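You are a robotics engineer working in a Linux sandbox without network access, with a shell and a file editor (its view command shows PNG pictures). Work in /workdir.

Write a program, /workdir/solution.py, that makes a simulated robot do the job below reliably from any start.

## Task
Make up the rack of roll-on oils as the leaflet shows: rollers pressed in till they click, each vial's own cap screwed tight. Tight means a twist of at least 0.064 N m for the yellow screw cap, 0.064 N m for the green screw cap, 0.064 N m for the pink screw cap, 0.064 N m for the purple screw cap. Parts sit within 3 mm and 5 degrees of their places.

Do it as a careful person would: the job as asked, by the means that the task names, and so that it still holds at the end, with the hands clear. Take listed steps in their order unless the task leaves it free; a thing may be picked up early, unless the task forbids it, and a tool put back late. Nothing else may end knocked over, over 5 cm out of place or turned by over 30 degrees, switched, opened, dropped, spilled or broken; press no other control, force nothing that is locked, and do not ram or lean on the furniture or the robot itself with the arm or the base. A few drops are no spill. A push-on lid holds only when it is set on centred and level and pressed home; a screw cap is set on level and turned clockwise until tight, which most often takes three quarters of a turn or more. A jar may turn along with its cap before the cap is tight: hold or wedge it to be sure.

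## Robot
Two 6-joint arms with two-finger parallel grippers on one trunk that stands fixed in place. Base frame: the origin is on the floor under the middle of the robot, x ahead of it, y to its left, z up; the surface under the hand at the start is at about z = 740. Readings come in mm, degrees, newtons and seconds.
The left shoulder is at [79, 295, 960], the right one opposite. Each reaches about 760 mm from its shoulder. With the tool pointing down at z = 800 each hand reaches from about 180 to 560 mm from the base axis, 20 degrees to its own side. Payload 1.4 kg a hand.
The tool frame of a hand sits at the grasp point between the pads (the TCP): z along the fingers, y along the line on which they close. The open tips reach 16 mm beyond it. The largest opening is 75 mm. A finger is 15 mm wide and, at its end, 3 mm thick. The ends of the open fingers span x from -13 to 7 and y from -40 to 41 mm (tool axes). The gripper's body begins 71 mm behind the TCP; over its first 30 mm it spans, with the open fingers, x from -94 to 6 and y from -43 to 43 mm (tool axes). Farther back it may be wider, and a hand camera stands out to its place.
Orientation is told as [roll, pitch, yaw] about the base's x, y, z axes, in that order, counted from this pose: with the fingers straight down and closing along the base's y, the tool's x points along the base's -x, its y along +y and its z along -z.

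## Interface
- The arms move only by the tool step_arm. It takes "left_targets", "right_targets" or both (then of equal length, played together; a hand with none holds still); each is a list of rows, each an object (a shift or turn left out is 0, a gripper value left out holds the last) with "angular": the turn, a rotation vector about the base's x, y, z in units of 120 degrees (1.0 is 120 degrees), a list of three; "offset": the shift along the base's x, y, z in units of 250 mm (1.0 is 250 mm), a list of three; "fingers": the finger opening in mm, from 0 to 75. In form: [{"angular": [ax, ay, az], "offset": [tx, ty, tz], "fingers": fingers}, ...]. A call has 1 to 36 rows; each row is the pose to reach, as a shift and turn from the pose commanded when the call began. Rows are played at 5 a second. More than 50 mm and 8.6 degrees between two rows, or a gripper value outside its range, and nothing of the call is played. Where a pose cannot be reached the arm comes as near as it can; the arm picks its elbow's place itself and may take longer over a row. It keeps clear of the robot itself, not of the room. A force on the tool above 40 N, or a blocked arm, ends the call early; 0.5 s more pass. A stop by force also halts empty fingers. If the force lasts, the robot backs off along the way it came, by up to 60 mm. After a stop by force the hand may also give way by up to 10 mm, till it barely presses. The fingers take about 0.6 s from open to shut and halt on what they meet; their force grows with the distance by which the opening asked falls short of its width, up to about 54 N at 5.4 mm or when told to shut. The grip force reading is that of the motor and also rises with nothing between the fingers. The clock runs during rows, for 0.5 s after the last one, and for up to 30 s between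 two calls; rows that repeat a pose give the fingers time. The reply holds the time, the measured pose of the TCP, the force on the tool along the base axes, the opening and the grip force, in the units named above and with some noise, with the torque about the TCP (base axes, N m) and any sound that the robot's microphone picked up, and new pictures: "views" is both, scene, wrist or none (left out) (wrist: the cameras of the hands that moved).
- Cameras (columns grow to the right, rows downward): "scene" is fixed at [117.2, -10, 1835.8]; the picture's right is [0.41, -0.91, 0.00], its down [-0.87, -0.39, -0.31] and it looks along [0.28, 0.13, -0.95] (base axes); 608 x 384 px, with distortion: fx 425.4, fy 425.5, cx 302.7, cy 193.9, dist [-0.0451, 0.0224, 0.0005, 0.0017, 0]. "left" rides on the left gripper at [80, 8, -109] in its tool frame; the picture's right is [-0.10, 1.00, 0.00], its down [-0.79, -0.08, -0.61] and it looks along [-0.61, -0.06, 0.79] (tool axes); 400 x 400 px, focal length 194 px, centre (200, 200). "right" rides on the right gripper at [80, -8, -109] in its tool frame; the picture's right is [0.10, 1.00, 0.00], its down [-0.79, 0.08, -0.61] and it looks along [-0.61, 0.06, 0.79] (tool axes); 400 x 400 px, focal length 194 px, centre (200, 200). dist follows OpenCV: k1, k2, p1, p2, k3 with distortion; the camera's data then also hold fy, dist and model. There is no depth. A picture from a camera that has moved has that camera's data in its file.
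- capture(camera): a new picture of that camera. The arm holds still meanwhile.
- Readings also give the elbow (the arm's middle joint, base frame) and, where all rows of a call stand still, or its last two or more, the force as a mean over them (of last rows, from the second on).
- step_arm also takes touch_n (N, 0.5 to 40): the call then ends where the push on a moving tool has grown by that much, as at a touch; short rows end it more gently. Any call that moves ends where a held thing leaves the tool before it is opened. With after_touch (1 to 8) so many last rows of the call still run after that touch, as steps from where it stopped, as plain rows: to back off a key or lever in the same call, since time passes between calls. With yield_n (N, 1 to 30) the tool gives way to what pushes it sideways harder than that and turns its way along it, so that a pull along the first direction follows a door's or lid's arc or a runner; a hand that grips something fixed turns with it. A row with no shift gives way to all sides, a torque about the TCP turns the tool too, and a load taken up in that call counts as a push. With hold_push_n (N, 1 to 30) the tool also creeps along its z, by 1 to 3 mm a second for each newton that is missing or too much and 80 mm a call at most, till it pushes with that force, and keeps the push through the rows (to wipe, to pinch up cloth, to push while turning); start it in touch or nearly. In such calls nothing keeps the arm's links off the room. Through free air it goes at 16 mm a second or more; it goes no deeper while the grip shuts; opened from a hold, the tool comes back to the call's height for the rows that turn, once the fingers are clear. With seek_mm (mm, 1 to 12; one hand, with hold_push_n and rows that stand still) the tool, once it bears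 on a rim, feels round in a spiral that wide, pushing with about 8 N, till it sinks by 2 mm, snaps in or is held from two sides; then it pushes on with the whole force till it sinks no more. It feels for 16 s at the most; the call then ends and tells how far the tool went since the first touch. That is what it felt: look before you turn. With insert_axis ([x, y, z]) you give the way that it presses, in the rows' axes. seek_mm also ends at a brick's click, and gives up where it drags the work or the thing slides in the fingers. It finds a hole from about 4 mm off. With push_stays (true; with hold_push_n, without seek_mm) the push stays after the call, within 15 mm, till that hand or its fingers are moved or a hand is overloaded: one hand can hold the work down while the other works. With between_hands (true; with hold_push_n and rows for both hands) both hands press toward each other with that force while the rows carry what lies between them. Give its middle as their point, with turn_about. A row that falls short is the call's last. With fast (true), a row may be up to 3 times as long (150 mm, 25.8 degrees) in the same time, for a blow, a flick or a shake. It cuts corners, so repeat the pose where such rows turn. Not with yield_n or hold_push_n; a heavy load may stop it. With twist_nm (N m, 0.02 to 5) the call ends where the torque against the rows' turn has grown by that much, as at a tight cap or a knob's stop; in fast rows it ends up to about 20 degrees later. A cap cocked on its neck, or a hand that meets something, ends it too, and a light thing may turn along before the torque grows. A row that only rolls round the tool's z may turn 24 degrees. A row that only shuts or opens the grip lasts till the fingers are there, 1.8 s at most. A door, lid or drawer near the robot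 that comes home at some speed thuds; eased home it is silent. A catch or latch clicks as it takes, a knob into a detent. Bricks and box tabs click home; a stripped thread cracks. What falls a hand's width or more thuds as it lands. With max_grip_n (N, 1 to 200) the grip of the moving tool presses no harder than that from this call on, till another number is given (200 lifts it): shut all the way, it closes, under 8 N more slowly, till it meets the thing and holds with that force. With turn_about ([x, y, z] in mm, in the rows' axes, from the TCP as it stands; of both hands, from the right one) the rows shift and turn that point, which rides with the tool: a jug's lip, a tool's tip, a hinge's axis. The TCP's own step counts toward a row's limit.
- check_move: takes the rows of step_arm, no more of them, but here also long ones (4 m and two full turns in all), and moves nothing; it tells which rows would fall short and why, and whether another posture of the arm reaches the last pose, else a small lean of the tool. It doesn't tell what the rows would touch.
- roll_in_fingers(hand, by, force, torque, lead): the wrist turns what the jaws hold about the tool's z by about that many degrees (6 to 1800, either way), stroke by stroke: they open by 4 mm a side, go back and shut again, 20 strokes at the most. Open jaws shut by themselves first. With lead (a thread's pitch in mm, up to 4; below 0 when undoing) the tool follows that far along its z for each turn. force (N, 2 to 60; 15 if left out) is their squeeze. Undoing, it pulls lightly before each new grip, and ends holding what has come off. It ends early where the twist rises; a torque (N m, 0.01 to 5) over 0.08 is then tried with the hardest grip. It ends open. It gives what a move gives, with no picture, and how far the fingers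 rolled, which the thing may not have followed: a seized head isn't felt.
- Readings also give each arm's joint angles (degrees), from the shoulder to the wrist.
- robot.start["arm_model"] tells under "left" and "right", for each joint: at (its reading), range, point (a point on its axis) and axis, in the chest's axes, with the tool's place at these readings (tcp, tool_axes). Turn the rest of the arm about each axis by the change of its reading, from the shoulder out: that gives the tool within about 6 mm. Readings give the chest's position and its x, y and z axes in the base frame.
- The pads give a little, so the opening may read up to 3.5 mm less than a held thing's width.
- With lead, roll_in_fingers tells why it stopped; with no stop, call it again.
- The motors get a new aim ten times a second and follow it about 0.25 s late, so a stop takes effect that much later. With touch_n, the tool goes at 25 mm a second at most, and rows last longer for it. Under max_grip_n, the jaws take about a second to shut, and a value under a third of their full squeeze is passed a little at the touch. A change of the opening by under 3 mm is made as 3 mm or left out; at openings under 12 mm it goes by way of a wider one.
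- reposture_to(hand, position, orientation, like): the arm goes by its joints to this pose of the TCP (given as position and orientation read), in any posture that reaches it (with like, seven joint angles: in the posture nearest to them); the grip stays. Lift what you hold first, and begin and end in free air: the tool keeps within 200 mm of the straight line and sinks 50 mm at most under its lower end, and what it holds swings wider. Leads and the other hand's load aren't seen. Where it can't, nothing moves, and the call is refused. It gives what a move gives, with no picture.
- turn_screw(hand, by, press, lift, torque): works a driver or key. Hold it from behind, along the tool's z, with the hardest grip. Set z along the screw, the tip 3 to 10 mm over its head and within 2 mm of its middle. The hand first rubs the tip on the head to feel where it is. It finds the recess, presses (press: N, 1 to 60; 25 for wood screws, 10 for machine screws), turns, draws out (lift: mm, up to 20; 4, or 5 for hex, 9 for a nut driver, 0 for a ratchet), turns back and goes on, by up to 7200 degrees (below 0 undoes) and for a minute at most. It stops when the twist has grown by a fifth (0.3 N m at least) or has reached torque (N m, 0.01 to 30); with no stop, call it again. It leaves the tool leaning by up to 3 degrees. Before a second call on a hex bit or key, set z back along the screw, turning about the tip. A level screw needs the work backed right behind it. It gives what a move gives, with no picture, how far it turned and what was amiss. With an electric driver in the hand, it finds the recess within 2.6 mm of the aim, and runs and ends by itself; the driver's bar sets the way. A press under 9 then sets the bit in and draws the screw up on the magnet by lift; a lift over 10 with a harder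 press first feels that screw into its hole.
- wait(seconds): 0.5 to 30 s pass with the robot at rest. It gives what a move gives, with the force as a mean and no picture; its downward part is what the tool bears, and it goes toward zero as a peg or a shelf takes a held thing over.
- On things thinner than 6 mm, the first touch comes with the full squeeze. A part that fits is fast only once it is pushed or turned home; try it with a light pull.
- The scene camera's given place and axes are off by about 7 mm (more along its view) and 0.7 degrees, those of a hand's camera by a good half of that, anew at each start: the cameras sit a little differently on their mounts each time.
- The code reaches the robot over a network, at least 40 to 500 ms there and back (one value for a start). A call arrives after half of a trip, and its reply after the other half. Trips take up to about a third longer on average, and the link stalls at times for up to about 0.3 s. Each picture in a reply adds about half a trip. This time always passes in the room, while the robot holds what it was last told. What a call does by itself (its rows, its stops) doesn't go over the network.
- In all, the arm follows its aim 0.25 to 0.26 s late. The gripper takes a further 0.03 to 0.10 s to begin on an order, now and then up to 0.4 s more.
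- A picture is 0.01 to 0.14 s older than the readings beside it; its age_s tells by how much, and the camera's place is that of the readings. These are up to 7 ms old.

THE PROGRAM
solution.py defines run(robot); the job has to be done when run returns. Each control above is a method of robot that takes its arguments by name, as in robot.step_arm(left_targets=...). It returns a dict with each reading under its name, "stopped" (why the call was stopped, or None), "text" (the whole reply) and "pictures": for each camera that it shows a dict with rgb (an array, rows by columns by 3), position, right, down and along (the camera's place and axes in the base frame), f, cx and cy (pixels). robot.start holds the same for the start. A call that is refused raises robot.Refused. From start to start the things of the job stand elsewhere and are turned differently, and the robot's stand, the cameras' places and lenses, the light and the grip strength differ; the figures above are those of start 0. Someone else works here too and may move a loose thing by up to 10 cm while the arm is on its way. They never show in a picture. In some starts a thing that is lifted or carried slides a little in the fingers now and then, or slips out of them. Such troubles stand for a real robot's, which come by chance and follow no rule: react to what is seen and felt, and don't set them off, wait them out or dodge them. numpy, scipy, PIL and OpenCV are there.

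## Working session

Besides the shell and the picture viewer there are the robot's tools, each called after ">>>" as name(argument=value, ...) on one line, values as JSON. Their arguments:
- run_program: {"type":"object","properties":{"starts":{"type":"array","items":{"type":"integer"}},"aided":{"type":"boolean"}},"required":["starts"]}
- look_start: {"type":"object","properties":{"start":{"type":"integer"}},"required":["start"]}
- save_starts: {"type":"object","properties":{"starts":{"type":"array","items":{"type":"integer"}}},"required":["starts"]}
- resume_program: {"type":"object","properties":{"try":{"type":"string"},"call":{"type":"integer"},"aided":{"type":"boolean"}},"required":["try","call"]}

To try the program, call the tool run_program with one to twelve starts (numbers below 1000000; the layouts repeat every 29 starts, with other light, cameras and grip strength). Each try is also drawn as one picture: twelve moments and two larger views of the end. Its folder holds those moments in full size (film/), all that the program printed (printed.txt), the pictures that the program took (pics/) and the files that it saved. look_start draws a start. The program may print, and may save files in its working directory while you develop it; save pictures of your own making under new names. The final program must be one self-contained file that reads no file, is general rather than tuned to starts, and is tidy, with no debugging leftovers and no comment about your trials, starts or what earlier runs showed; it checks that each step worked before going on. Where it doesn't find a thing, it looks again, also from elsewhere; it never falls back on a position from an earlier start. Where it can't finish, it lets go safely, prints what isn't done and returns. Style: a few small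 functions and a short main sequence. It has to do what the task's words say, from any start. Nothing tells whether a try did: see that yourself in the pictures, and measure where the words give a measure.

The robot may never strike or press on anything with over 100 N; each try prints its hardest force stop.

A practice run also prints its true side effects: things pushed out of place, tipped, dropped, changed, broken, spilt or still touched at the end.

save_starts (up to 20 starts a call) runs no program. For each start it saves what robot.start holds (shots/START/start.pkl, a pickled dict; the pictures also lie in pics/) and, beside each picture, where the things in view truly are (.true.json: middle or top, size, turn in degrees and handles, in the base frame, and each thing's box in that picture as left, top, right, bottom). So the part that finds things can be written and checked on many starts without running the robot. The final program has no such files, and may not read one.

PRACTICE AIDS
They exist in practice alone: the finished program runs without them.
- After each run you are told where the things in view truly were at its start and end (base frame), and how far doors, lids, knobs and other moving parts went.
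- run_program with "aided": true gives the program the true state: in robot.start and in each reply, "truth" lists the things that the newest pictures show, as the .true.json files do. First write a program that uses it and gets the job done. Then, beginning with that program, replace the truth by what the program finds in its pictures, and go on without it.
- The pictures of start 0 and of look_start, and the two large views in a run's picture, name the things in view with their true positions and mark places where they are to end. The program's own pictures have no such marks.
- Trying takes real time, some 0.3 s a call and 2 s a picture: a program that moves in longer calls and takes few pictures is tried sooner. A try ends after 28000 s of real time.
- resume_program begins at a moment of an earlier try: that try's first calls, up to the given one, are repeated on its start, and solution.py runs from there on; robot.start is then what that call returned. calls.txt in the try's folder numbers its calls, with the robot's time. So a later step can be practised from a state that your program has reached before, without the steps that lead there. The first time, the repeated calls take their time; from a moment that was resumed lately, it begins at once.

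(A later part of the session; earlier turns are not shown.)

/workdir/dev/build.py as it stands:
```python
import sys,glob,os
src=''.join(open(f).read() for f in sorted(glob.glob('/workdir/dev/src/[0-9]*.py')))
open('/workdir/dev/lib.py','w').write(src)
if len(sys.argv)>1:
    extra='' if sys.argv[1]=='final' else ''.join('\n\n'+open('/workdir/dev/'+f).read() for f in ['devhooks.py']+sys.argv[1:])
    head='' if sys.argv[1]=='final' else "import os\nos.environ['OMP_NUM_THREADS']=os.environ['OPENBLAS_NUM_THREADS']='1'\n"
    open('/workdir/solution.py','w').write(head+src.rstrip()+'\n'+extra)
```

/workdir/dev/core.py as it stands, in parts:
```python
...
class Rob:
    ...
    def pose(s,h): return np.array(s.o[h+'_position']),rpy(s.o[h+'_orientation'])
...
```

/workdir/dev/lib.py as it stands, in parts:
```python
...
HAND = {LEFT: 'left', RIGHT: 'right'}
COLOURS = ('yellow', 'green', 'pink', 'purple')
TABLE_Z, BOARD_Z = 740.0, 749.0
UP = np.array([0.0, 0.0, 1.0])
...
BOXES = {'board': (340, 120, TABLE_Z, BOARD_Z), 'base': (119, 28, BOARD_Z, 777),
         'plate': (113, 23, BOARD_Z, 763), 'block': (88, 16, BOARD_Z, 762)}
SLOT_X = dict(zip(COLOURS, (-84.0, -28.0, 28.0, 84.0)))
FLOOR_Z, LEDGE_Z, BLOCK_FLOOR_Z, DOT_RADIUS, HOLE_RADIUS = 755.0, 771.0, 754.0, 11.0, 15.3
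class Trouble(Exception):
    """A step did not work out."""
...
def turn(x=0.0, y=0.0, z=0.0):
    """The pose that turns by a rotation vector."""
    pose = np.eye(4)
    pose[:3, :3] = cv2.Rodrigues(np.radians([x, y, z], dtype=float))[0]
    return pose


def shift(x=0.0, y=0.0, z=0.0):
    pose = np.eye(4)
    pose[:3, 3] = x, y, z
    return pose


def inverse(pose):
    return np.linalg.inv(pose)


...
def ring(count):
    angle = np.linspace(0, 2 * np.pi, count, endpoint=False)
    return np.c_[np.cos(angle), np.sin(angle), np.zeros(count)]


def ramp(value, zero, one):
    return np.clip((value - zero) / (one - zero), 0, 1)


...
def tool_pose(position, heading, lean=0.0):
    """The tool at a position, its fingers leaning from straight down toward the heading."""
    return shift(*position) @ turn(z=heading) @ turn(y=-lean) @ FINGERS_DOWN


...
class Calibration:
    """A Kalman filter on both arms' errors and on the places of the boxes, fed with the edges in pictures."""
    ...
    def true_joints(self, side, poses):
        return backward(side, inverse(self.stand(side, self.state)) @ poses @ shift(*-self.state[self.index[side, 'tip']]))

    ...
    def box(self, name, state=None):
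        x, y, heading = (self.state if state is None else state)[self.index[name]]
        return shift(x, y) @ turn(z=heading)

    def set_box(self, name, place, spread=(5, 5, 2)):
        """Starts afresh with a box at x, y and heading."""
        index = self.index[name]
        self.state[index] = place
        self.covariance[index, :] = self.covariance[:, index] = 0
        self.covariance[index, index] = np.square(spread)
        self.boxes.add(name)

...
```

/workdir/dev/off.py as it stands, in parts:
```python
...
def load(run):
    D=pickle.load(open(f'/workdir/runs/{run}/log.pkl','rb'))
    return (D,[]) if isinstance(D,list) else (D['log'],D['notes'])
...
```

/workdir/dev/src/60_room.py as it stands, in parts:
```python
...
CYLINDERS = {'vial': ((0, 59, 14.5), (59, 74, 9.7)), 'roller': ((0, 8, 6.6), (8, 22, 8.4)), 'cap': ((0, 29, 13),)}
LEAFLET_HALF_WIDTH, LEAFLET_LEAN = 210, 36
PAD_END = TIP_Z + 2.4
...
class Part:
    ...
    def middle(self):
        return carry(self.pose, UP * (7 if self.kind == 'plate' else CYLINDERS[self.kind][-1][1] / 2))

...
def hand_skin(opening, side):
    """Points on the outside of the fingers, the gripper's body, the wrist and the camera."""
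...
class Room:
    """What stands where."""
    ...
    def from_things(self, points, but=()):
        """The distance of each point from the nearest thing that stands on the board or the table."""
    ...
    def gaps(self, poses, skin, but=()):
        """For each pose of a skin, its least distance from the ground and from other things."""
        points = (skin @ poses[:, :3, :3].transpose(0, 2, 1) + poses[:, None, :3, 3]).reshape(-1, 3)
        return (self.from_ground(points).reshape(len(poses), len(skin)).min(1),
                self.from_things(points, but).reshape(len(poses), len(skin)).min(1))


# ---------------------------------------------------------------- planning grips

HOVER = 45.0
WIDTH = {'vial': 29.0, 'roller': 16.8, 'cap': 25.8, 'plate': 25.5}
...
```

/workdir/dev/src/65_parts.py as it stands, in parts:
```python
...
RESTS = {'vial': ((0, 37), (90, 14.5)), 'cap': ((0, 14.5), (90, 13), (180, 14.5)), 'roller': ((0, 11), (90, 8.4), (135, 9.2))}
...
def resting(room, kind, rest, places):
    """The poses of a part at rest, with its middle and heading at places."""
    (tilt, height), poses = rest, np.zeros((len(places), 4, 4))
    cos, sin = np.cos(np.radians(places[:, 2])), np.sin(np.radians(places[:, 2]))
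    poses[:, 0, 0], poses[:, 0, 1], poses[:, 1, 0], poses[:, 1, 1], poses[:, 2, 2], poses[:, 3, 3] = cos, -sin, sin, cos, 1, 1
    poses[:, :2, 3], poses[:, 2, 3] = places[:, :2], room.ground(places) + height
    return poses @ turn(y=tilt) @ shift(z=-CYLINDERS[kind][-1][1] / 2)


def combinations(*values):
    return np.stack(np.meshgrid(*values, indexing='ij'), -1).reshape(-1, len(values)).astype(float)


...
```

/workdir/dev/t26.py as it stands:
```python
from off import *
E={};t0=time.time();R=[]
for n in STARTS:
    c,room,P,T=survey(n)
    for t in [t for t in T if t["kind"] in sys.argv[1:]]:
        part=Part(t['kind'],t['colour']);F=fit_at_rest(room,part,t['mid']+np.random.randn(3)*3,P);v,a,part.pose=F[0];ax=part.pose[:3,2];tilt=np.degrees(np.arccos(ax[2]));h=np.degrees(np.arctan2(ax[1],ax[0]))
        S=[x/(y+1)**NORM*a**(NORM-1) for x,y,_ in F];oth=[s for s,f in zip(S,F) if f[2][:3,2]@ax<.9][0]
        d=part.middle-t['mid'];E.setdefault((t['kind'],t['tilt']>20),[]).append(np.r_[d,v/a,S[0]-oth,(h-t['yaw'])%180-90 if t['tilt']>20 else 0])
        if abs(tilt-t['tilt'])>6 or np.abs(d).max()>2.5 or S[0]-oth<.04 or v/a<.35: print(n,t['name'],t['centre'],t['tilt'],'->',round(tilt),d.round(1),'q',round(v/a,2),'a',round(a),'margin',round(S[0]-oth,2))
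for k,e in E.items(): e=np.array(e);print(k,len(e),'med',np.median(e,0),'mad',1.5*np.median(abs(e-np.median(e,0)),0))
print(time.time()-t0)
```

```bash
cd /workdir/dev
python3 - <<'E'
s=open('src/60_room.py').read()
a=s.index('# ---------------------------------------------------------------- planning grips')
open('src/60_room.py','w').write(s[:a])
E
cat > src/68_plan.py <<'E'
# ---------------------------------------------------------------- planning grips

HOVER = 45.0
WIDTH = {'vial': 29.0, 'roller': 16.8, 'cap': 25.8, 'plate': 25.5}
SPARE = {'vial': 14.0, 'roller': 12.0, 'cap': 13.0, 'plate': 24.5}

# Where the fingers may hold each kind: the height on its axis, how far from their ends, and the cost of that choice.
HOLDS = {'vial': ((50, 13, 0), (44, 9, 1)), 'roller': ((14.5, 5.5, 0), (12.8, 3, 1)),
         'cap': ((19, 11, 0), (16, 7, 1)), 'plate': ((14, 7, 0),)}


@dataclass
class Grip:
    """A part's pose in the tool's frame, its width there, and how far the fingers lean against its axis."""
    hold: np.ndarray
    width: float
    lean: float
    cost: float


def grips(kind):
    """The ways to hold a kind: the plate by its middle bridge, the others across and, if short, end to end."""
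    leans = range(0, 46, 5) if kind == 'plate' else (*range(-50, 61, 5), *range(70, 141, 10), *range(-140, -59, 10))
    across = turn(z=90) if kind == 'plate' else np.eye(4)
    ways = [Grip(shift(-1, 0, PAD_END - depth) @ inverse(tool_pose((0, 0, height), 0, lean)) @ across, WIDTH[kind], lean, cost)
            for lean in leans for height, depth, cost in HOLDS[kind]]
    if kind in ('roller', 'cap'):
        length, depth = LENGTH[kind], HOLDS[kind][-1][1]
        ways += [Grip(shift(-1, 0, PAD_END - depth) @ turn(x=lean) @ shift(z=-length / 2), length, lean, 4) for lean in (-90, 90)]
    return ways


def best_tools(room, side, part, pose, ways, but=()):
    """For each way to hold a part at a pose: the best pose of the tool round the part's axis, and its cost."""
    spins = np.array([turn(z=angle) for angle in ((0, 180) if part.kind == 'plate' else np.arange(0, 360, 7.5))])
    tools = pose @ spins @ inverse(np.array([way.hold for way in ways]))[:, None]
    leeway = np.minimum(*(room.calibration.leeway(side, shift(z=up) @ tools) for up in (0, HOVER)))
    costs = np.where((leeway > 3) & (tools[..., 2, 2] < -0.4), 8 * ramp(leeway, 18, 3) ** 2, np.inf)
    widths = np.array([[way.width] for way in ways])
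    for width in np.unique(widths):
        tried = np.isfinite(costs) & (widths == width)
        ground, things = room.gaps(tools[tried], hand_skin(width + SPARE[part.kind], side), (part, part.kind, *but))
        joints = room.calibration.true_joints(side, tools[tried])
        costs[tried] += (np.where((ground > 0) & (things > 2), 1.5 * ramp(ground, 3, 0) + 8 * ramp(things, 12, 2) ** 2, np.inf)
                         + (joints[:, 5] / 100) ** 2 + ((joints[:, 4] - 90) / 60) ** 2 + (tools[tried][:, 2, 1] / 0.25) ** 2)
    return tools[np.arange(len(ways)), costs.argmin(1)], costs.min(1)


def free_spots(room, part, count):
    """Level places within easy reach of both arms that lie well away from other things and from each other."""
    spots = combinations(range(300, 561, 20), range(-240, 241, 20), (BOARD_Z + 10,))
    level = np.ptp([room.ground(spots + LENGTH[part.kind] * 0.8 * way) for way in ring(8)], axis=0) == 0
    merit = np.minimum(room.from_things(spots, (part,)), 90) - 0.15 * np.linalg.norm(spots - (330, 0, 760), axis=1) - 999 * ~level
    chosen = []
    for _ in range(count):
        chosen.append(spots[np.argmax(merit)])
        merit[np.linalg.norm(spots - chosen[-1], axis=1) < 90] = -999
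    return np.array(chosen) * (1, 1, 0)


def next_move(room, part, goal, but=()):
    """The arm, the grip and the place of the first move on the best way to a goal; the last move starts upright."""
    ways = grips(part.kind)
    leans = np.array([way.lean for way in ways])

    def costs(pose, but=()):
        return np.array([best_tools(room, side, part, pose, ways, but)[1] + [way.cost / 2 for way in ways] for side in HAND])

    places, tables = [goal], [costs(goal, but) + np.where((leans >= 0) & (leans <= 45), ((leans - 10) / 14) ** 2, np.inf)]
    start = costs(part.pose)
    for tier in range(1 if part.kind == 'plate' else 3):
        if tier:
            spots = free_spots(room, part, 4 // tier)
            spots = np.concatenate([spots + UP * heading for heading in range(0, 360 if tier == 2 else 1, 45)])
            places += list(resting(room, part.kind, RESTS[part.kind][tier - 1], spots))
            tables += [costs(pose) for pose in places[len(tables):]]
        links = (np.array([start, *tables[1:]])[:, None] + np.array(tables)) + MOVE_COST
        links[[pose[2, 2] < 0.99 for pose in (part.pose, *places[1:])], 0] = np.inf
        onward = np.r_[0, np.full(len(places) - 1, np.inf)]
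        for _ in range(3):
            onward[1:] = (links[1:].min((2, 3)) + onward).min(1)
        total = links[0] + onward[:, None, None]
        if total.min() < MOVE_COST * (tier + 2.2):
            break
    if not np.isfinite(total.min()):
        raise Trouble(f'there is no way to grip the {part.name}')
    place, side, way = np.unravel_index(np.argmin(total), total.shape)
    return list(HAND)[side], ways[way], places[place], total.min()


E
sed -i 's/^HOVER = 45.0/HOVER, MOVE_COST = 45.0, 4.0/' src/68_plan.py
sed -i "s/^LEAFLET_HALF_WIDTH, LEAFLET_LEAN = 210, 36/LENGTH = {'vial': 74.0, 'roller': 22.0, 'cap': 29.0, 'plate': 14.0}\n&/; s/UP \* (7 if self.kind == 'plate' else CYLINDERS\[self.kind\]\[-1\]\[1\] \/ 2))/UP * LENGTH[self.kind] \/ 2)/" src/60_room.py; sed -i 's/CYLINDERS\[kind\]\[-1\]\[1\]/LENGTH[kind]/' src/65_parts.py
cat > t28.py <<'E'
from off import *
import json,glob
def layout(n):
    T={}
    for f in glob.glob(f'../shots/{n}/pics/*.true.json')+glob.glob(f'../shots/{n+29}/pics/*.true.json'):
        for t in json.load(open(f))['things']:T.setdefault((t['name'],tuple(np.round(np.array(t['centre'])/12))) if 'insert' in t['name'] else t['name'],t)
    return list(T.values())
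def world(n,flip):
    T=layout(n);c=Calibration();room=Room(c);g=lambda k:[t for t in T if k in t['name']]
    for name in BOXES:
        if g(name) and name!='block' or name=='block' and g('roller block'):t=g(name)[0];c.set_box(name,(*t['centre'][:2],t['yaw']))
    if 'board' not in c.boxes: t=g('plate')[0] if n!=24 else g('base')[0];c.set_box('board',(555 if n==24 else 505,30 if n==24 else 80,-90))
    if 'block' not in c.boxes:x,y,h=c.state[c.index['board']];c.set_box('block',(x+55,y-228,h))
    if g('leaflet'):t=g('leaflet')[0];room.leaflet=shift(*t['centre'][:2])@turn(z=t['yaw'])@shift(y=-96)
    else: room.leaflet=c.box('board')@shift(y=180)
    for t in T:
        for k,key in (('vial','vial'),('cap','cap'),('roller','roller insert')):
            if key in t['name']:
                tilt=t['tilt'] if 20<t['tilt']<80 or t['tilt']>100 else 90*(t['tilt']>45)
                room.parts.append(Part(k,t['name'].split()[0],shift(*t['centre'])@shift(z=.3)@turn(z=t['yaw']+90+180*flip)@turn(y=tilt)@shift(z=-LENGTH[k]/2)))
    return c,room
def chain(room,part,goal,but,flipcheck):
    s=f'{part.name}{part.middle[:2].round().astype(int).tolist()}T{round(np.degrees(np.arccos(part.pose[2,2])))}:';first=None
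    for k in range(5):
        try: side,g,pl,cost=next_move(room,part,goal,but)
        except Trouble: part.pose=goal;return s+' FAIL',99
        first=first or cost-4*0;s+=f' {HAND[side][0]}{g.lean}{"e"*(g.cost==4)}';part.pose=pl
        if pl is goal:break
    return s+f' ({first:.0f})',first-4*(k+1)+(k>1)*5
if __name__=='__main__':
  for n in eval(sys.argv[1]):
    t0=time.time();out=[]
    for flip in (0,1):
        c,room=world(n,flip);B=c.box('base');sl=lambda col,z:B@shift(SLOT_X[col],0,z)
        def do(p,goal,but):
            if flip and p.pose[2,2]>.99:p.pose=goal;return
            s,bad=chain(room,p,goal,but,flip)
            if bad>7 or p.kind=='plate' and bad>3:out.append(s)
        do(Part('plate','plate',c.box('plate')@shift(z=749)),B@shift(z=LEDGE_Z),('base',));c.boxes.discard('plate');room.plate_seated=True
        V={p.colour:p for p in room.parts if p.kind=='vial'};R=dict(zip(COLOURS,[p for p in room.parts if p.kind=='roller']));C={p.colour:p for p in room.parts if p.kind=='cap'}
        for col in V:do(V[col],sl(col,755),('base',))
        for col in R:do(R[col],sl(col,823),(V[col],))
        for col in C:do(C[col],sl(col,822),(V[col],R.get(col)))
    print(n,round(time.time()-t0),'|'.join(out),flush=True)
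E
python3 build.py; (timeout 570 python3 t28.py "range(0,29,2)" > /tmp/a 2>&1 &  timeout 570 python3 t28.py "range(1,29,2)" > /tmp/b 2>&1; wait); sort -n /tmp/a /tmp/b
```

```text
0 28 purple vial[345, 548]T90: l100 r60 l10 (15)|roller[656, -164]T90: r-90e l55 l10 (21)|yellow cap[652, -51]T90: r130 l-45 l10 (17)|roller[656, -164]T90: r90e l55 l10 (22)|green cap[349, 7]T90: l90 r55 l10 (15)
1 23 yellow cap[657, -264]T90: r120 l-40 l10 (16)|pink cap[353, 164]T90: l110 r50 l15 (15)|green cap[348, -157]T90: r90 r50 l10 (15)
2 18 green cap[659, -231]T90: r120 l-45 l10 (16)|roller[640, -146]T90: r120 l-45 l15 (19)|green cap[659, -231]T90: r-60 l50 l10 (15)
3 27 roller[668, -8]T90: l-40 l10 (16)|purple vial[339, 287]T90: l100 r60 l10 (15)|roller[668, -8]T90: l140 r50 l10 (29)|yellow cap[652, -159]T90: r130 l-45 l10 (16)
4 28 roller[514, 10]T135: r-130 r50 l10 (19)|roller[651, -47]T90: l140 r50 l10 (18)|yellow vial[339, 457]T90: l100 r60 l10 (15)|roller[514, 10]T135: l-110 l50 l10 (17)|yellow cap[521, -192]T90: r-90 l55 l10 (15)
5 9 purple vial[340, -32]T90: r100 r60 r10 (15)
6 20 green cap[552, -389]T90: r-80 l50 l10 (15)|pink cap[651, -292]T90: r120 r50 l10 (16)|green cap[552, -389]T90: r90 r55 r15 (15)
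7 10 roller[692, 125]T90: FAIL|roller[692, 125]T90: FAIL
8 16 roller[529, -88]T90: r-80 l50 l10 (17)|yellow vial[352, 270]T90: l100 l60 l10 (15)|roller[529, -88]T90: r100 r50 l10 (17)
9 17 yellow cap[653, -215]T90: r-60 l50 l10 (15)|roller[521, -176]T90: r110 r55 r15 (17)|yellow cap[653, -215]T90: r120 l-40 l10 (15)
10 10 
11 23 yellow vial[334, 246]T90: l110 r60 l10 (15)|pink vial[677, 344]T90: FAIL|roller[507, -224]T90: r-110 r-45 l10 (18)|roller[507, -224]T90: r90 r55 r15 (15)
12 17 green cap[659, -148]T90: r130 l-45 l10 (16)|yellow cap[654, -217]T90: r120 l-45 l10 (16)
13 17 roller[674, 56]T90: l90e l50 l10 (24)|purple vial[347, 128]T90: l100 l60 l10 (15)|roller[674, 56]T90: l-90e r50 l10 (25)
14 8 
15 21 purple vial[338, 184]T90: l100 r60 l10 (15)|yellow cap[656, -209]T90: r-60 l50 l10 (15)|yellow cap[656, -209]T90: r120 l-45 l10 (16)
16 16 roller[601, -164]T90: r110 l-45 l10 (17)|green cap[354, -127]T90: r120 l-45 l10 (16)
17 19 green vial[387, 333]T90: l90 r60 l10 (15)|roller[697, 121]T135: l-90 r50 l10 (17)|purple vial[526, 459]T90: l100 r60 r15 (15)|roller[697, 121]T135: FAIL
18 14 roller[324, -11]T90: r90 r50 l10 (15)|yellow cap[654, -205]T90: r120 l-45 l10 (16)
19 13 yellow vial[325, 329]T90: l100 r60 l10 (15)|pink cap[640, -275]T90: r120 l-45 l10 (16)
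20 42 green vial[340, 261]T90: l100 r60 l10 (14)|roller[556, -74]T0: FAIL|roller[339, -58]T90: r-90e r50 l10 (19)|roller[594, -219]T90: r-70 l55 r15 (17)|yellow cap[645, -262]T90: r-60 l50 l10 (15)|roller[339, -58]T90: r90e r50 l10 (18)|roller[594, -219]T90: r110 r55 r15 (16)|yellow cap[645, -262]T90: r120 l-40 l10 (16)|pink cap[357, -32]T90: l110 r50 l10 (15)
21 9 pink cap[354, -125]T90: l100 r50 l15 (15)
22 3 
23 21 green cap[651, -205]T90: r120 l-45 l10 (16)|purple cap[359, -170]T90: r90 r55 r15 (15)|roller[542, -305]T90: r90 r50 l10 (16)
24 12 plate[631, 18]T0: l40 (9)|pink vial[716, 268]T55: l110 r60 l15 (15)|roller[556, -343]T90: r100 l50 r15 (16)
25 3 
26 3 
27 18 roller[698, -39]T0: FAIL|roller[424, -120]T90: FAIL|roller[507, -350]T90: r90 l50 r15 (15)|yellow cap[538, -167]T0: FAIL|roller[424, -120]T90: FAIL
28 4 
```

```bash
cd /workdir; ls; ls dev dev/src; wc -l dev/src/*.py
```

```text
dev
pics
runs
shots
solution.py
start0
view
dev:
__pycache__
build.py
core.py
devhooks.py
errm.py
errm2.py
exp1.py
exp2.py
exp3.py
exp4.py
exp5.py
exp6.py
exp7.py
exp7b.py
exp8.py
exp9.py
exp9b.py
exp9c.py
fitpose.py
kin0.py
lg.py
lib.py
mech.py
mont.py
off.py
ov.py
poses.pkl
sets.pkl
src
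summ.py
survey.pkl
t1.py
t10.py
t11.py
t12.py
t13.py
t14.py
t15.py
t16.py
t17.py
t18.py
t19.py
t2.py
t20.py
t21.py
t22.py
t23.py
t24.py
t25.py
t26.py
t27.py
t28.py
t3.py
t4.py
t5.py
t6.py
t7.py
t8.py
t9.py

dev/src:
10_basics.py
20_arm_model.py
30_picture.py
40_calibration.py
50_arm.py
60_room.py
65_parts.py
68_plan.py
70_job.py
   80 dev/src/10_basics.py
   79 dev/src/20_arm_model.py
  118 dev/src/30_picture.py
  304 dev/src/40_calibration.py
   92 dev/src/50_arm.py
  100 dev/src/60_room.py
  118 dev/src/65_parts.py
   90 dev/src/68_plan.py
   73 dev/src/70_job.py
 1054 total
```

```bash
cd /workdir/dev; cat src/10_basics.py src/20_arm_model.py src/30_picture.py
```

```text
"""Makes up the rack of roll-on oils. Units: mm, degrees, newtons. Poses are 4 x 4 matrices in the base frame."""
from dataclasses import dataclass, field, replace
from functools import cache, cached_property

import cv2
import numpy as np

LEFT, RIGHT = 1, -1
HAND = {LEFT: 'left', RIGHT: 'right'}
COLOURS = ('yellow', 'green', 'pink', 'purple')
TABLE_Z, BOARD_Z = 740.0, 749.0
UP = np.array([0.0, 0.0, 1.0])

# Half length, half width, foot and top of the boxes. Their frames lie at z = 0, with x along the box.
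BOXES = {'board': (340, 120, TABLE_Z, BOARD_Z), 'base': (119, 28, BOARD_Z, 777),
         'plate': (113, 23, BOARD_Z, 763), 'block': (88, 16, BOARD_Z, 762)}
SLOT_X = dict(zip(COLOURS, (-84.0, -28.0, 28.0, 84.0)))
FLOOR_Z, LEDGE_Z, BLOCK_FLOOR_Z, DOT_RADIUS, HOLE_RADIUS = 755.0, 771.0, 754.0, 11.0, 15.3


class Trouble(Exception):
    """A step did not work out."""


# ---------------------------------------------------------------- geometry

def unit(v):
    v = np.asarray(v, float)
    return v / (np.linalg.norm(v, axis=-1, keepdims=True) + 1e-12)


def turn(x=0.0, y=0.0, z=0.0):
    """The pose that turns by a rotation vector."""
    pose = np.eye(4)
    pose[:3, :3] = cv2.Rodrigues(np.radians([x, y, z], dtype=float))[0]
    return pose


def shift(x=0.0, y=0.0, z=0.0):
    pose = np.eye(4)
    pose[:3, 3] = x, y, z
    return pose


def inverse(pose):
    return np.linalg.inv(pose)


def carry(pose, points):
    return np.asarray(points, float) @ pose[:3, :3].T + pose[:3, 3]


def turn_between(start, end):
    """The rotation vector that takes one pose's axes to the other's."""
    return np.degrees(cv2.Rodrigues(end[:3, :3] @ start[:3, :3].T)[0].ravel())


def blend(start, end, share):
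    pose = turn(*share * turn_between(start, end)) @ start
    pose[:3, 3] = start[:3, 3] + share * (end[:3, 3] - start[:3, 3])
    return pose


def ring(count):
    angle = np.linspace(0, 2 * np.pi, count, endpoint=False)
    return np.c_[np.cos(angle), np.sin(angle), np.zeros(count)]


def ramp(value, zero, one):
    return np.clip((value - zero) / (one - zero), 0, 1)


FINGERS_DOWN = turn(y=180)


def tool_pose(position, heading, lean=0.0):
    """The tool at a position, its fingers leaning from straight down toward the heading."""
    return shift(*position) @ turn(z=heading) @ turn(y=-lean) @ FINGERS_DOWN


# ---------------------------------------------------------------- arm and gripper

JOINT_LOW = np.array([-148.0, -88, 18, -88, 2, -118])
JOINT_HIGH = np.array([173.0, 118, 175, 88, 178, 118])
LINKS = ((20, 0, 0), (0, 0, 264), (245, 0, 60), (0, 0, -74), (0, 0, 0), (-44, 0, -166.3))
WRIST_TO_TCP = np.array([44.0, 0, 166.3])

# A finger's thickness and the x of its back edge, by the distance from its tip. Its front face is flat.
TIP_Z, FINGER_FRONT = 14.5, 7.0
FINGER_DEPTH = (0, 4, 10, 16, 22, 30, 40, 55, 68, 82)
FINGER_THICK = (2, 2.7, 3.75, 4.8, 5.8, 7.6, 11, 17, 21, 24)
FINGER_BACK = (-8, -11.6, -17, -21, -24.7, -29.6, -36, -50, -70, -94)

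FOCAL, CENTRE, PIXELS = 194.1, 199.5, 400


def shoulder(side):
    return np.array([60.0, 300.0 * side, 960.0])


def forward(side, q):
    """The tool's pose at joint angles q, with each joint's point and axis."""
    axes = ((0, 0, -side), (0, 1, 0), (0, 1, 0), (0, 1, 0), (side, 0, 0), (0, 0, side))
    pose, joints = shift(*shoulder(side)), []
    for axis, angle, link in zip(np.array(axes, float), q - np.array([0, 0, 90, 90, 90, 0]), LINKS):
        joints.append((pose[:3, 3], pose[:3, :3] @ axis))
        pose = pose @ turn(*axis * angle) @ shift(*link)
    return pose @ FINGERS_DOWN, np.array(joints)


def backward(side, poses):
    """The joint angles of one or many poses; not a number where the arm is too short."""
    axes = poses[..., :3, :3]
    wrist = poses[..., :3, 3] - axes @ WRIST_TO_TCP - shoulder(side)
    swing = np.arctan2(wrist[..., 1], wrist[..., 0])
    cos, sin = np.cos(swing)[..., None], np.sin(swing)[..., None]
    flipped = axes * [-1, 1, -1]
    outward = cos * flipped[..., 0, :] + sin * flipped[..., 1, :]
    across = cos * flipped[..., 1, :] - sin * flipped[..., 0, :]
    pitch = np.arctan2(outward[..., 2], flipped[..., 2, 2])
    x = np.hypot(wrist[..., 0], wrist[..., 1]) - 20 + 74 * np.sin(pitch)
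    z = wrist[..., 2] + 74 * np.cos(pitch)
    upper, fore = 264.0, np.hypot(245, 60)
    with np.errstate(invalid='ignore'):
        bend = np.arccos((x * x + z * z - upper ** 2 - fore ** 2) / (2 * upper * fore))
    lift = np.arctan2(x, z) - np.arctan2(fore * np.sin(bend), upper + fore * np.cos(bend))
    elbow = bend + np.arctan2(60, 245)
    return np.degrees(np.stack([-side * swing, lift, elbow, pitch - lift - elbow + np.pi,
                                np.pi / 2 - side * np.arcsin(np.clip(across[..., 2], -1, 1)),
                                side * np.arctan2(across[..., 0], across[..., 1])], -1))


def weight_levers(side, q):
    """The lever of the hand's weight about each joint, in units of 100 mm."""
    tool, joints = forward(side, q)
    return (np.cross(carry(tool, (-44, 0, -106)) - joints[:, 0], -UP) * joints[:, 1]).sum(1) / 100


def camera_mount(side):
    """The hand camera in the tool's frame, by design: x to the picture's right, y down it, z along the view."""
    along = unit([-0.609, -0.0597 * side, 0.791])
    right = unit(np.cross([-0.787, -0.077 * side, -0.612], along))
    mount = shift(80, 8 * side, -109.5)
    mount[:3, :3] = np.c_[right, np.cross(along, right), along]
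    return mount


def finger_corners(opening, depths=FINGER_DEPTH):
    """The corners of both fingers' cross sections: finger, section, corner, xyz."""
    thick, back = np.interp(depths, FINGER_DEPTH, FINGER_THICK), np.interp(depths, FINGER_DEPTH, FINGER_BACK)
    one = np.array([[(x, opening / 2 + y, TIP_Z - d) for x, y in ((FINGER_FRONT, 0), (FINGER_FRONT, t), (b, t), (b, 0))]
                    for d, t, b in zip(depths, thick, back)])
    return np.array([one, one * [1, -1, 1]])


def box_corners(xs, ys, zs):
    return np.array([(x, y, z) for x in xs for y in ys for z in zs], float)


# ---------------------------------------------------------------- pictures

BOARD_CHROMA, GRIPPER_CHROMA = (-0.25, -0.13), (-0.045, -0.07)


def project(camera, points):
    """The pixels of points; those behind the camera land far outside the picture."""
    seen = (points - camera[:3, 3]) @ camera[:3, :3]
    return seen[..., :2] / np.maximum(seen[..., 2:], 1.0) * FOCAL + CENTRE


def on_level(camera, pixels, z):
    """Where the rays of pixels meet the height z."""
    pixels = np.asarray(pixels, float)
    rays = np.concatenate([(pixels - CENTRE) / FOCAL, np.ones_like(pixels[..., :1])], -1) @ camera[:3, :3].T
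    return camera[:3, 3] + rays * (z - camera[2, 3]) / np.minimum(rays[..., 2:], -1e-3)


def sample(image, pixels, outside=0.0):
    """An image's values at pixels, between the grid points too."""
    flat = pixels.reshape(-1, 2).astype(np.float32)
    rows = np.resize(flat, (len(flat) // 1024 + 1, 1024, 2))
    values = cv2.remap(image, rows, None, cv2.INTER_LINEAR, borderValue=(outside,) * 4)
    return values.reshape(-1, *image.shape[2:])[:len(flat)].reshape(*pixels.shape[:-1], *image.shape[2:])


def paint(mask, pixels):
    """Fills the convex hull of pixels."""
    hull = cv2.convexHull(np.round(np.clip(pixels.reshape(-1, 2), -2000, 2000) * 8).astype(np.int32))
    cv2.fillConvexPoly(mask, hull, 1, shift=3)


def grow(mask, by):
    return cv2.dilate(mask.astype(np.uint8), cv2.getStructuringElement(cv2.MORPH_ELLIPSE, (2 * by + 1,) * 2))


class Picture:
    """A hand camera's picture with its colour layers, each from 0 to 1."""

    def __init__(self, side, rgb, q, opening, cast):
        self.side, self.q, self.opening = side, q, opening
        self.rgb = rgb.astype(np.float32)
        self.levers = weight_levers(side, q)
        self.camera = self.tool = self.free = None
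        self.cast = colour_cast(self.rgb, cast)
        self.red, self.blue, self.light = chroma(self.rgb, self.cast)

    @cached_property
    def layers(self):
        red, blue = self.red, self.blue
        warmth, tint = red + 0.45 * blue, np.hypot(red + 0.03, blue + 0.08)
        layers = {
            'board': ramp(red, -0.02, -0.14) * ramp(red, -0.6, -0.45) * ramp(blue, -0.5, -0.35) * ramp(blue, 0.17, 0.07),
            'wood': ramp(red, 0.02, 0.1) * ramp(blue, -0.14, -0.24) * ramp(warmth, 0.16, 0.1) * ramp(warmth, -0.25, -0.1),
            'plate': ramp(warmth, 0.07, 0.13) * ramp(warmth, 0.36, 0.28) * ramp(blue, -0.08, -0.16),
            'white': ramp(tint, 0.14, 0.05) * ramp(self.light, 3.8, 4.2),
            'oil': ramp(warmth, -0.04, -0.09) * ramp(blue, -0.18, -0.28) * ramp(red, -0.2, -0.1) * ramp(blue, -1.0, -0.75),
            'yellow': ramp(blue, -0.6, -0.95) * ramp(warmth, -0.08, -0.2) * ramp(red, -0.15, 0.0),
            'green': ramp(red + blue, -0.55, -0.9) * ramp(red, -0.05, -0.25),
            'pink': ramp(red + blue, 0.1, 0.38) * ramp(red - blue, 0.0, 0.15),
            'purple': ramp(blue, 0.02, 0.3) * ramp(blue - red, -0.1, 0.05),
            'dark': ramp(self.light, 4.5, 3.9) * ramp(tint, 0.3, 0.2)}
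        return {name: layer.astype(np.float32) for name, layer in layers.items()}

    def place(self, tool, camera, margin=2):
        """Takes note of where the picture was taken and of which pixels the gripper leaves free."""
        self.tool, self.camera = tool, camera
        hidden = np.zeros((PIXELS, PIXELS), np.uint8)
        for finger in project(camera, carry(tool, finger_corners(self.opening))):
            for section in range(len(finger) - 1):
                paint(hidden, finger[section:section + 2])
        paint(hidden, project(camera, carry(tool, box_corners((-94, 9), (-52, 52), (-64, -135)))))
        self.free = 1 - grow(hidden, margin).astype(np.float32)


def chroma(rgb, cast):
    """The logarithms of red over green, of blue over green and of the brightness, with the camera's cast taken out."""
    logs = np.log(cv2.GaussianBlur(rgb, (0, 0), 0.7) * np.exp([-cast[0], 0, -cast[1]], dtype=np.float32) + 6)
    return logs[..., 0] - logs[..., 1], logs[..., 2] - logs[..., 1], logs.mean(2)


def colour_cast(rgb, last):
    """The camera's colour cast: roughly from the grey gripper, then from the board if enough of it shows."""
    gripper = rgb[310:395, 160:240].mean((0, 1)) + 0.1
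    cast = rough = np.log(gripper[::2] / gripper[1]) - GRIPPER_CHROMA
    for radius in (0.11, 0.08, 0.06, 0.06):
        red, blue, light = chroma(rgb[:260:2, ::2], cast)
        off = np.dstack([red, blue])[light > 3.5] - BOARD_CHROMA
        near = off[np.linalg.norm(off, axis=1) < radius]
        if len(near) < 800:
            return rough if last is None else last
        cast = cast + near.mean(0)
    return cast


def exact_edges(picture, pixels, normals):
    """Where, near pixels, the colour is half way from one side's to the other's; and how much the sides differ."""
    steps = np.arange(-2.75, 2.8, 0.25)
    colours = sample(picture.rgb, pixels[:, None] + steps[:, None] * normals[:, None])
    first, last = colours[:, :3].mean(1, keepdims=True), colours[:, -3:].mean(1, keepdims=True)
    contrast = ((last - first) ** 2).sum(2)
    share = np.clip(((colours - first) * (last - first)).sum(2) / (contrast + 1), -0.2, 1.2)
    offset = np.clip(2.875 - 0.25 * share.sum(1), -1.5, 1.5)
    return pixels + offset[:, None] * normals, np.sqrt(contrast[:, 0])


def find_edges(picture, layer, pixels, normals, span):
    """Looks along normals for where a layer rises. Gives the edges' pixels and which of them are sound."""
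    steps = np.arange(-span - 3, span + 3.1, 0.5)
    sums = np.cumsum(sample(layer, pixels[:, None] + steps[:, None] * normals[:, None]), 1)
    rise = (sums[:, 12:] - sums[:, 6:-6] - sums[:, 6:-6] + sums[:, :-12]) / 6
    offsets = steps[6:-6] + 0.25
    best = np.argmax(rise - 0.25 * np.abs(offsets) / span, 1)
    edges, contrast = exact_edges(picture, pixels + offsets[best, None] * normals, normals)
    inside = ((edges > 3) & (edges < PIXELS - 4)).all(1)
    return edges, (rise[np.arange(len(best)), best] > 0.45) & (contrast > 15) & inside
```

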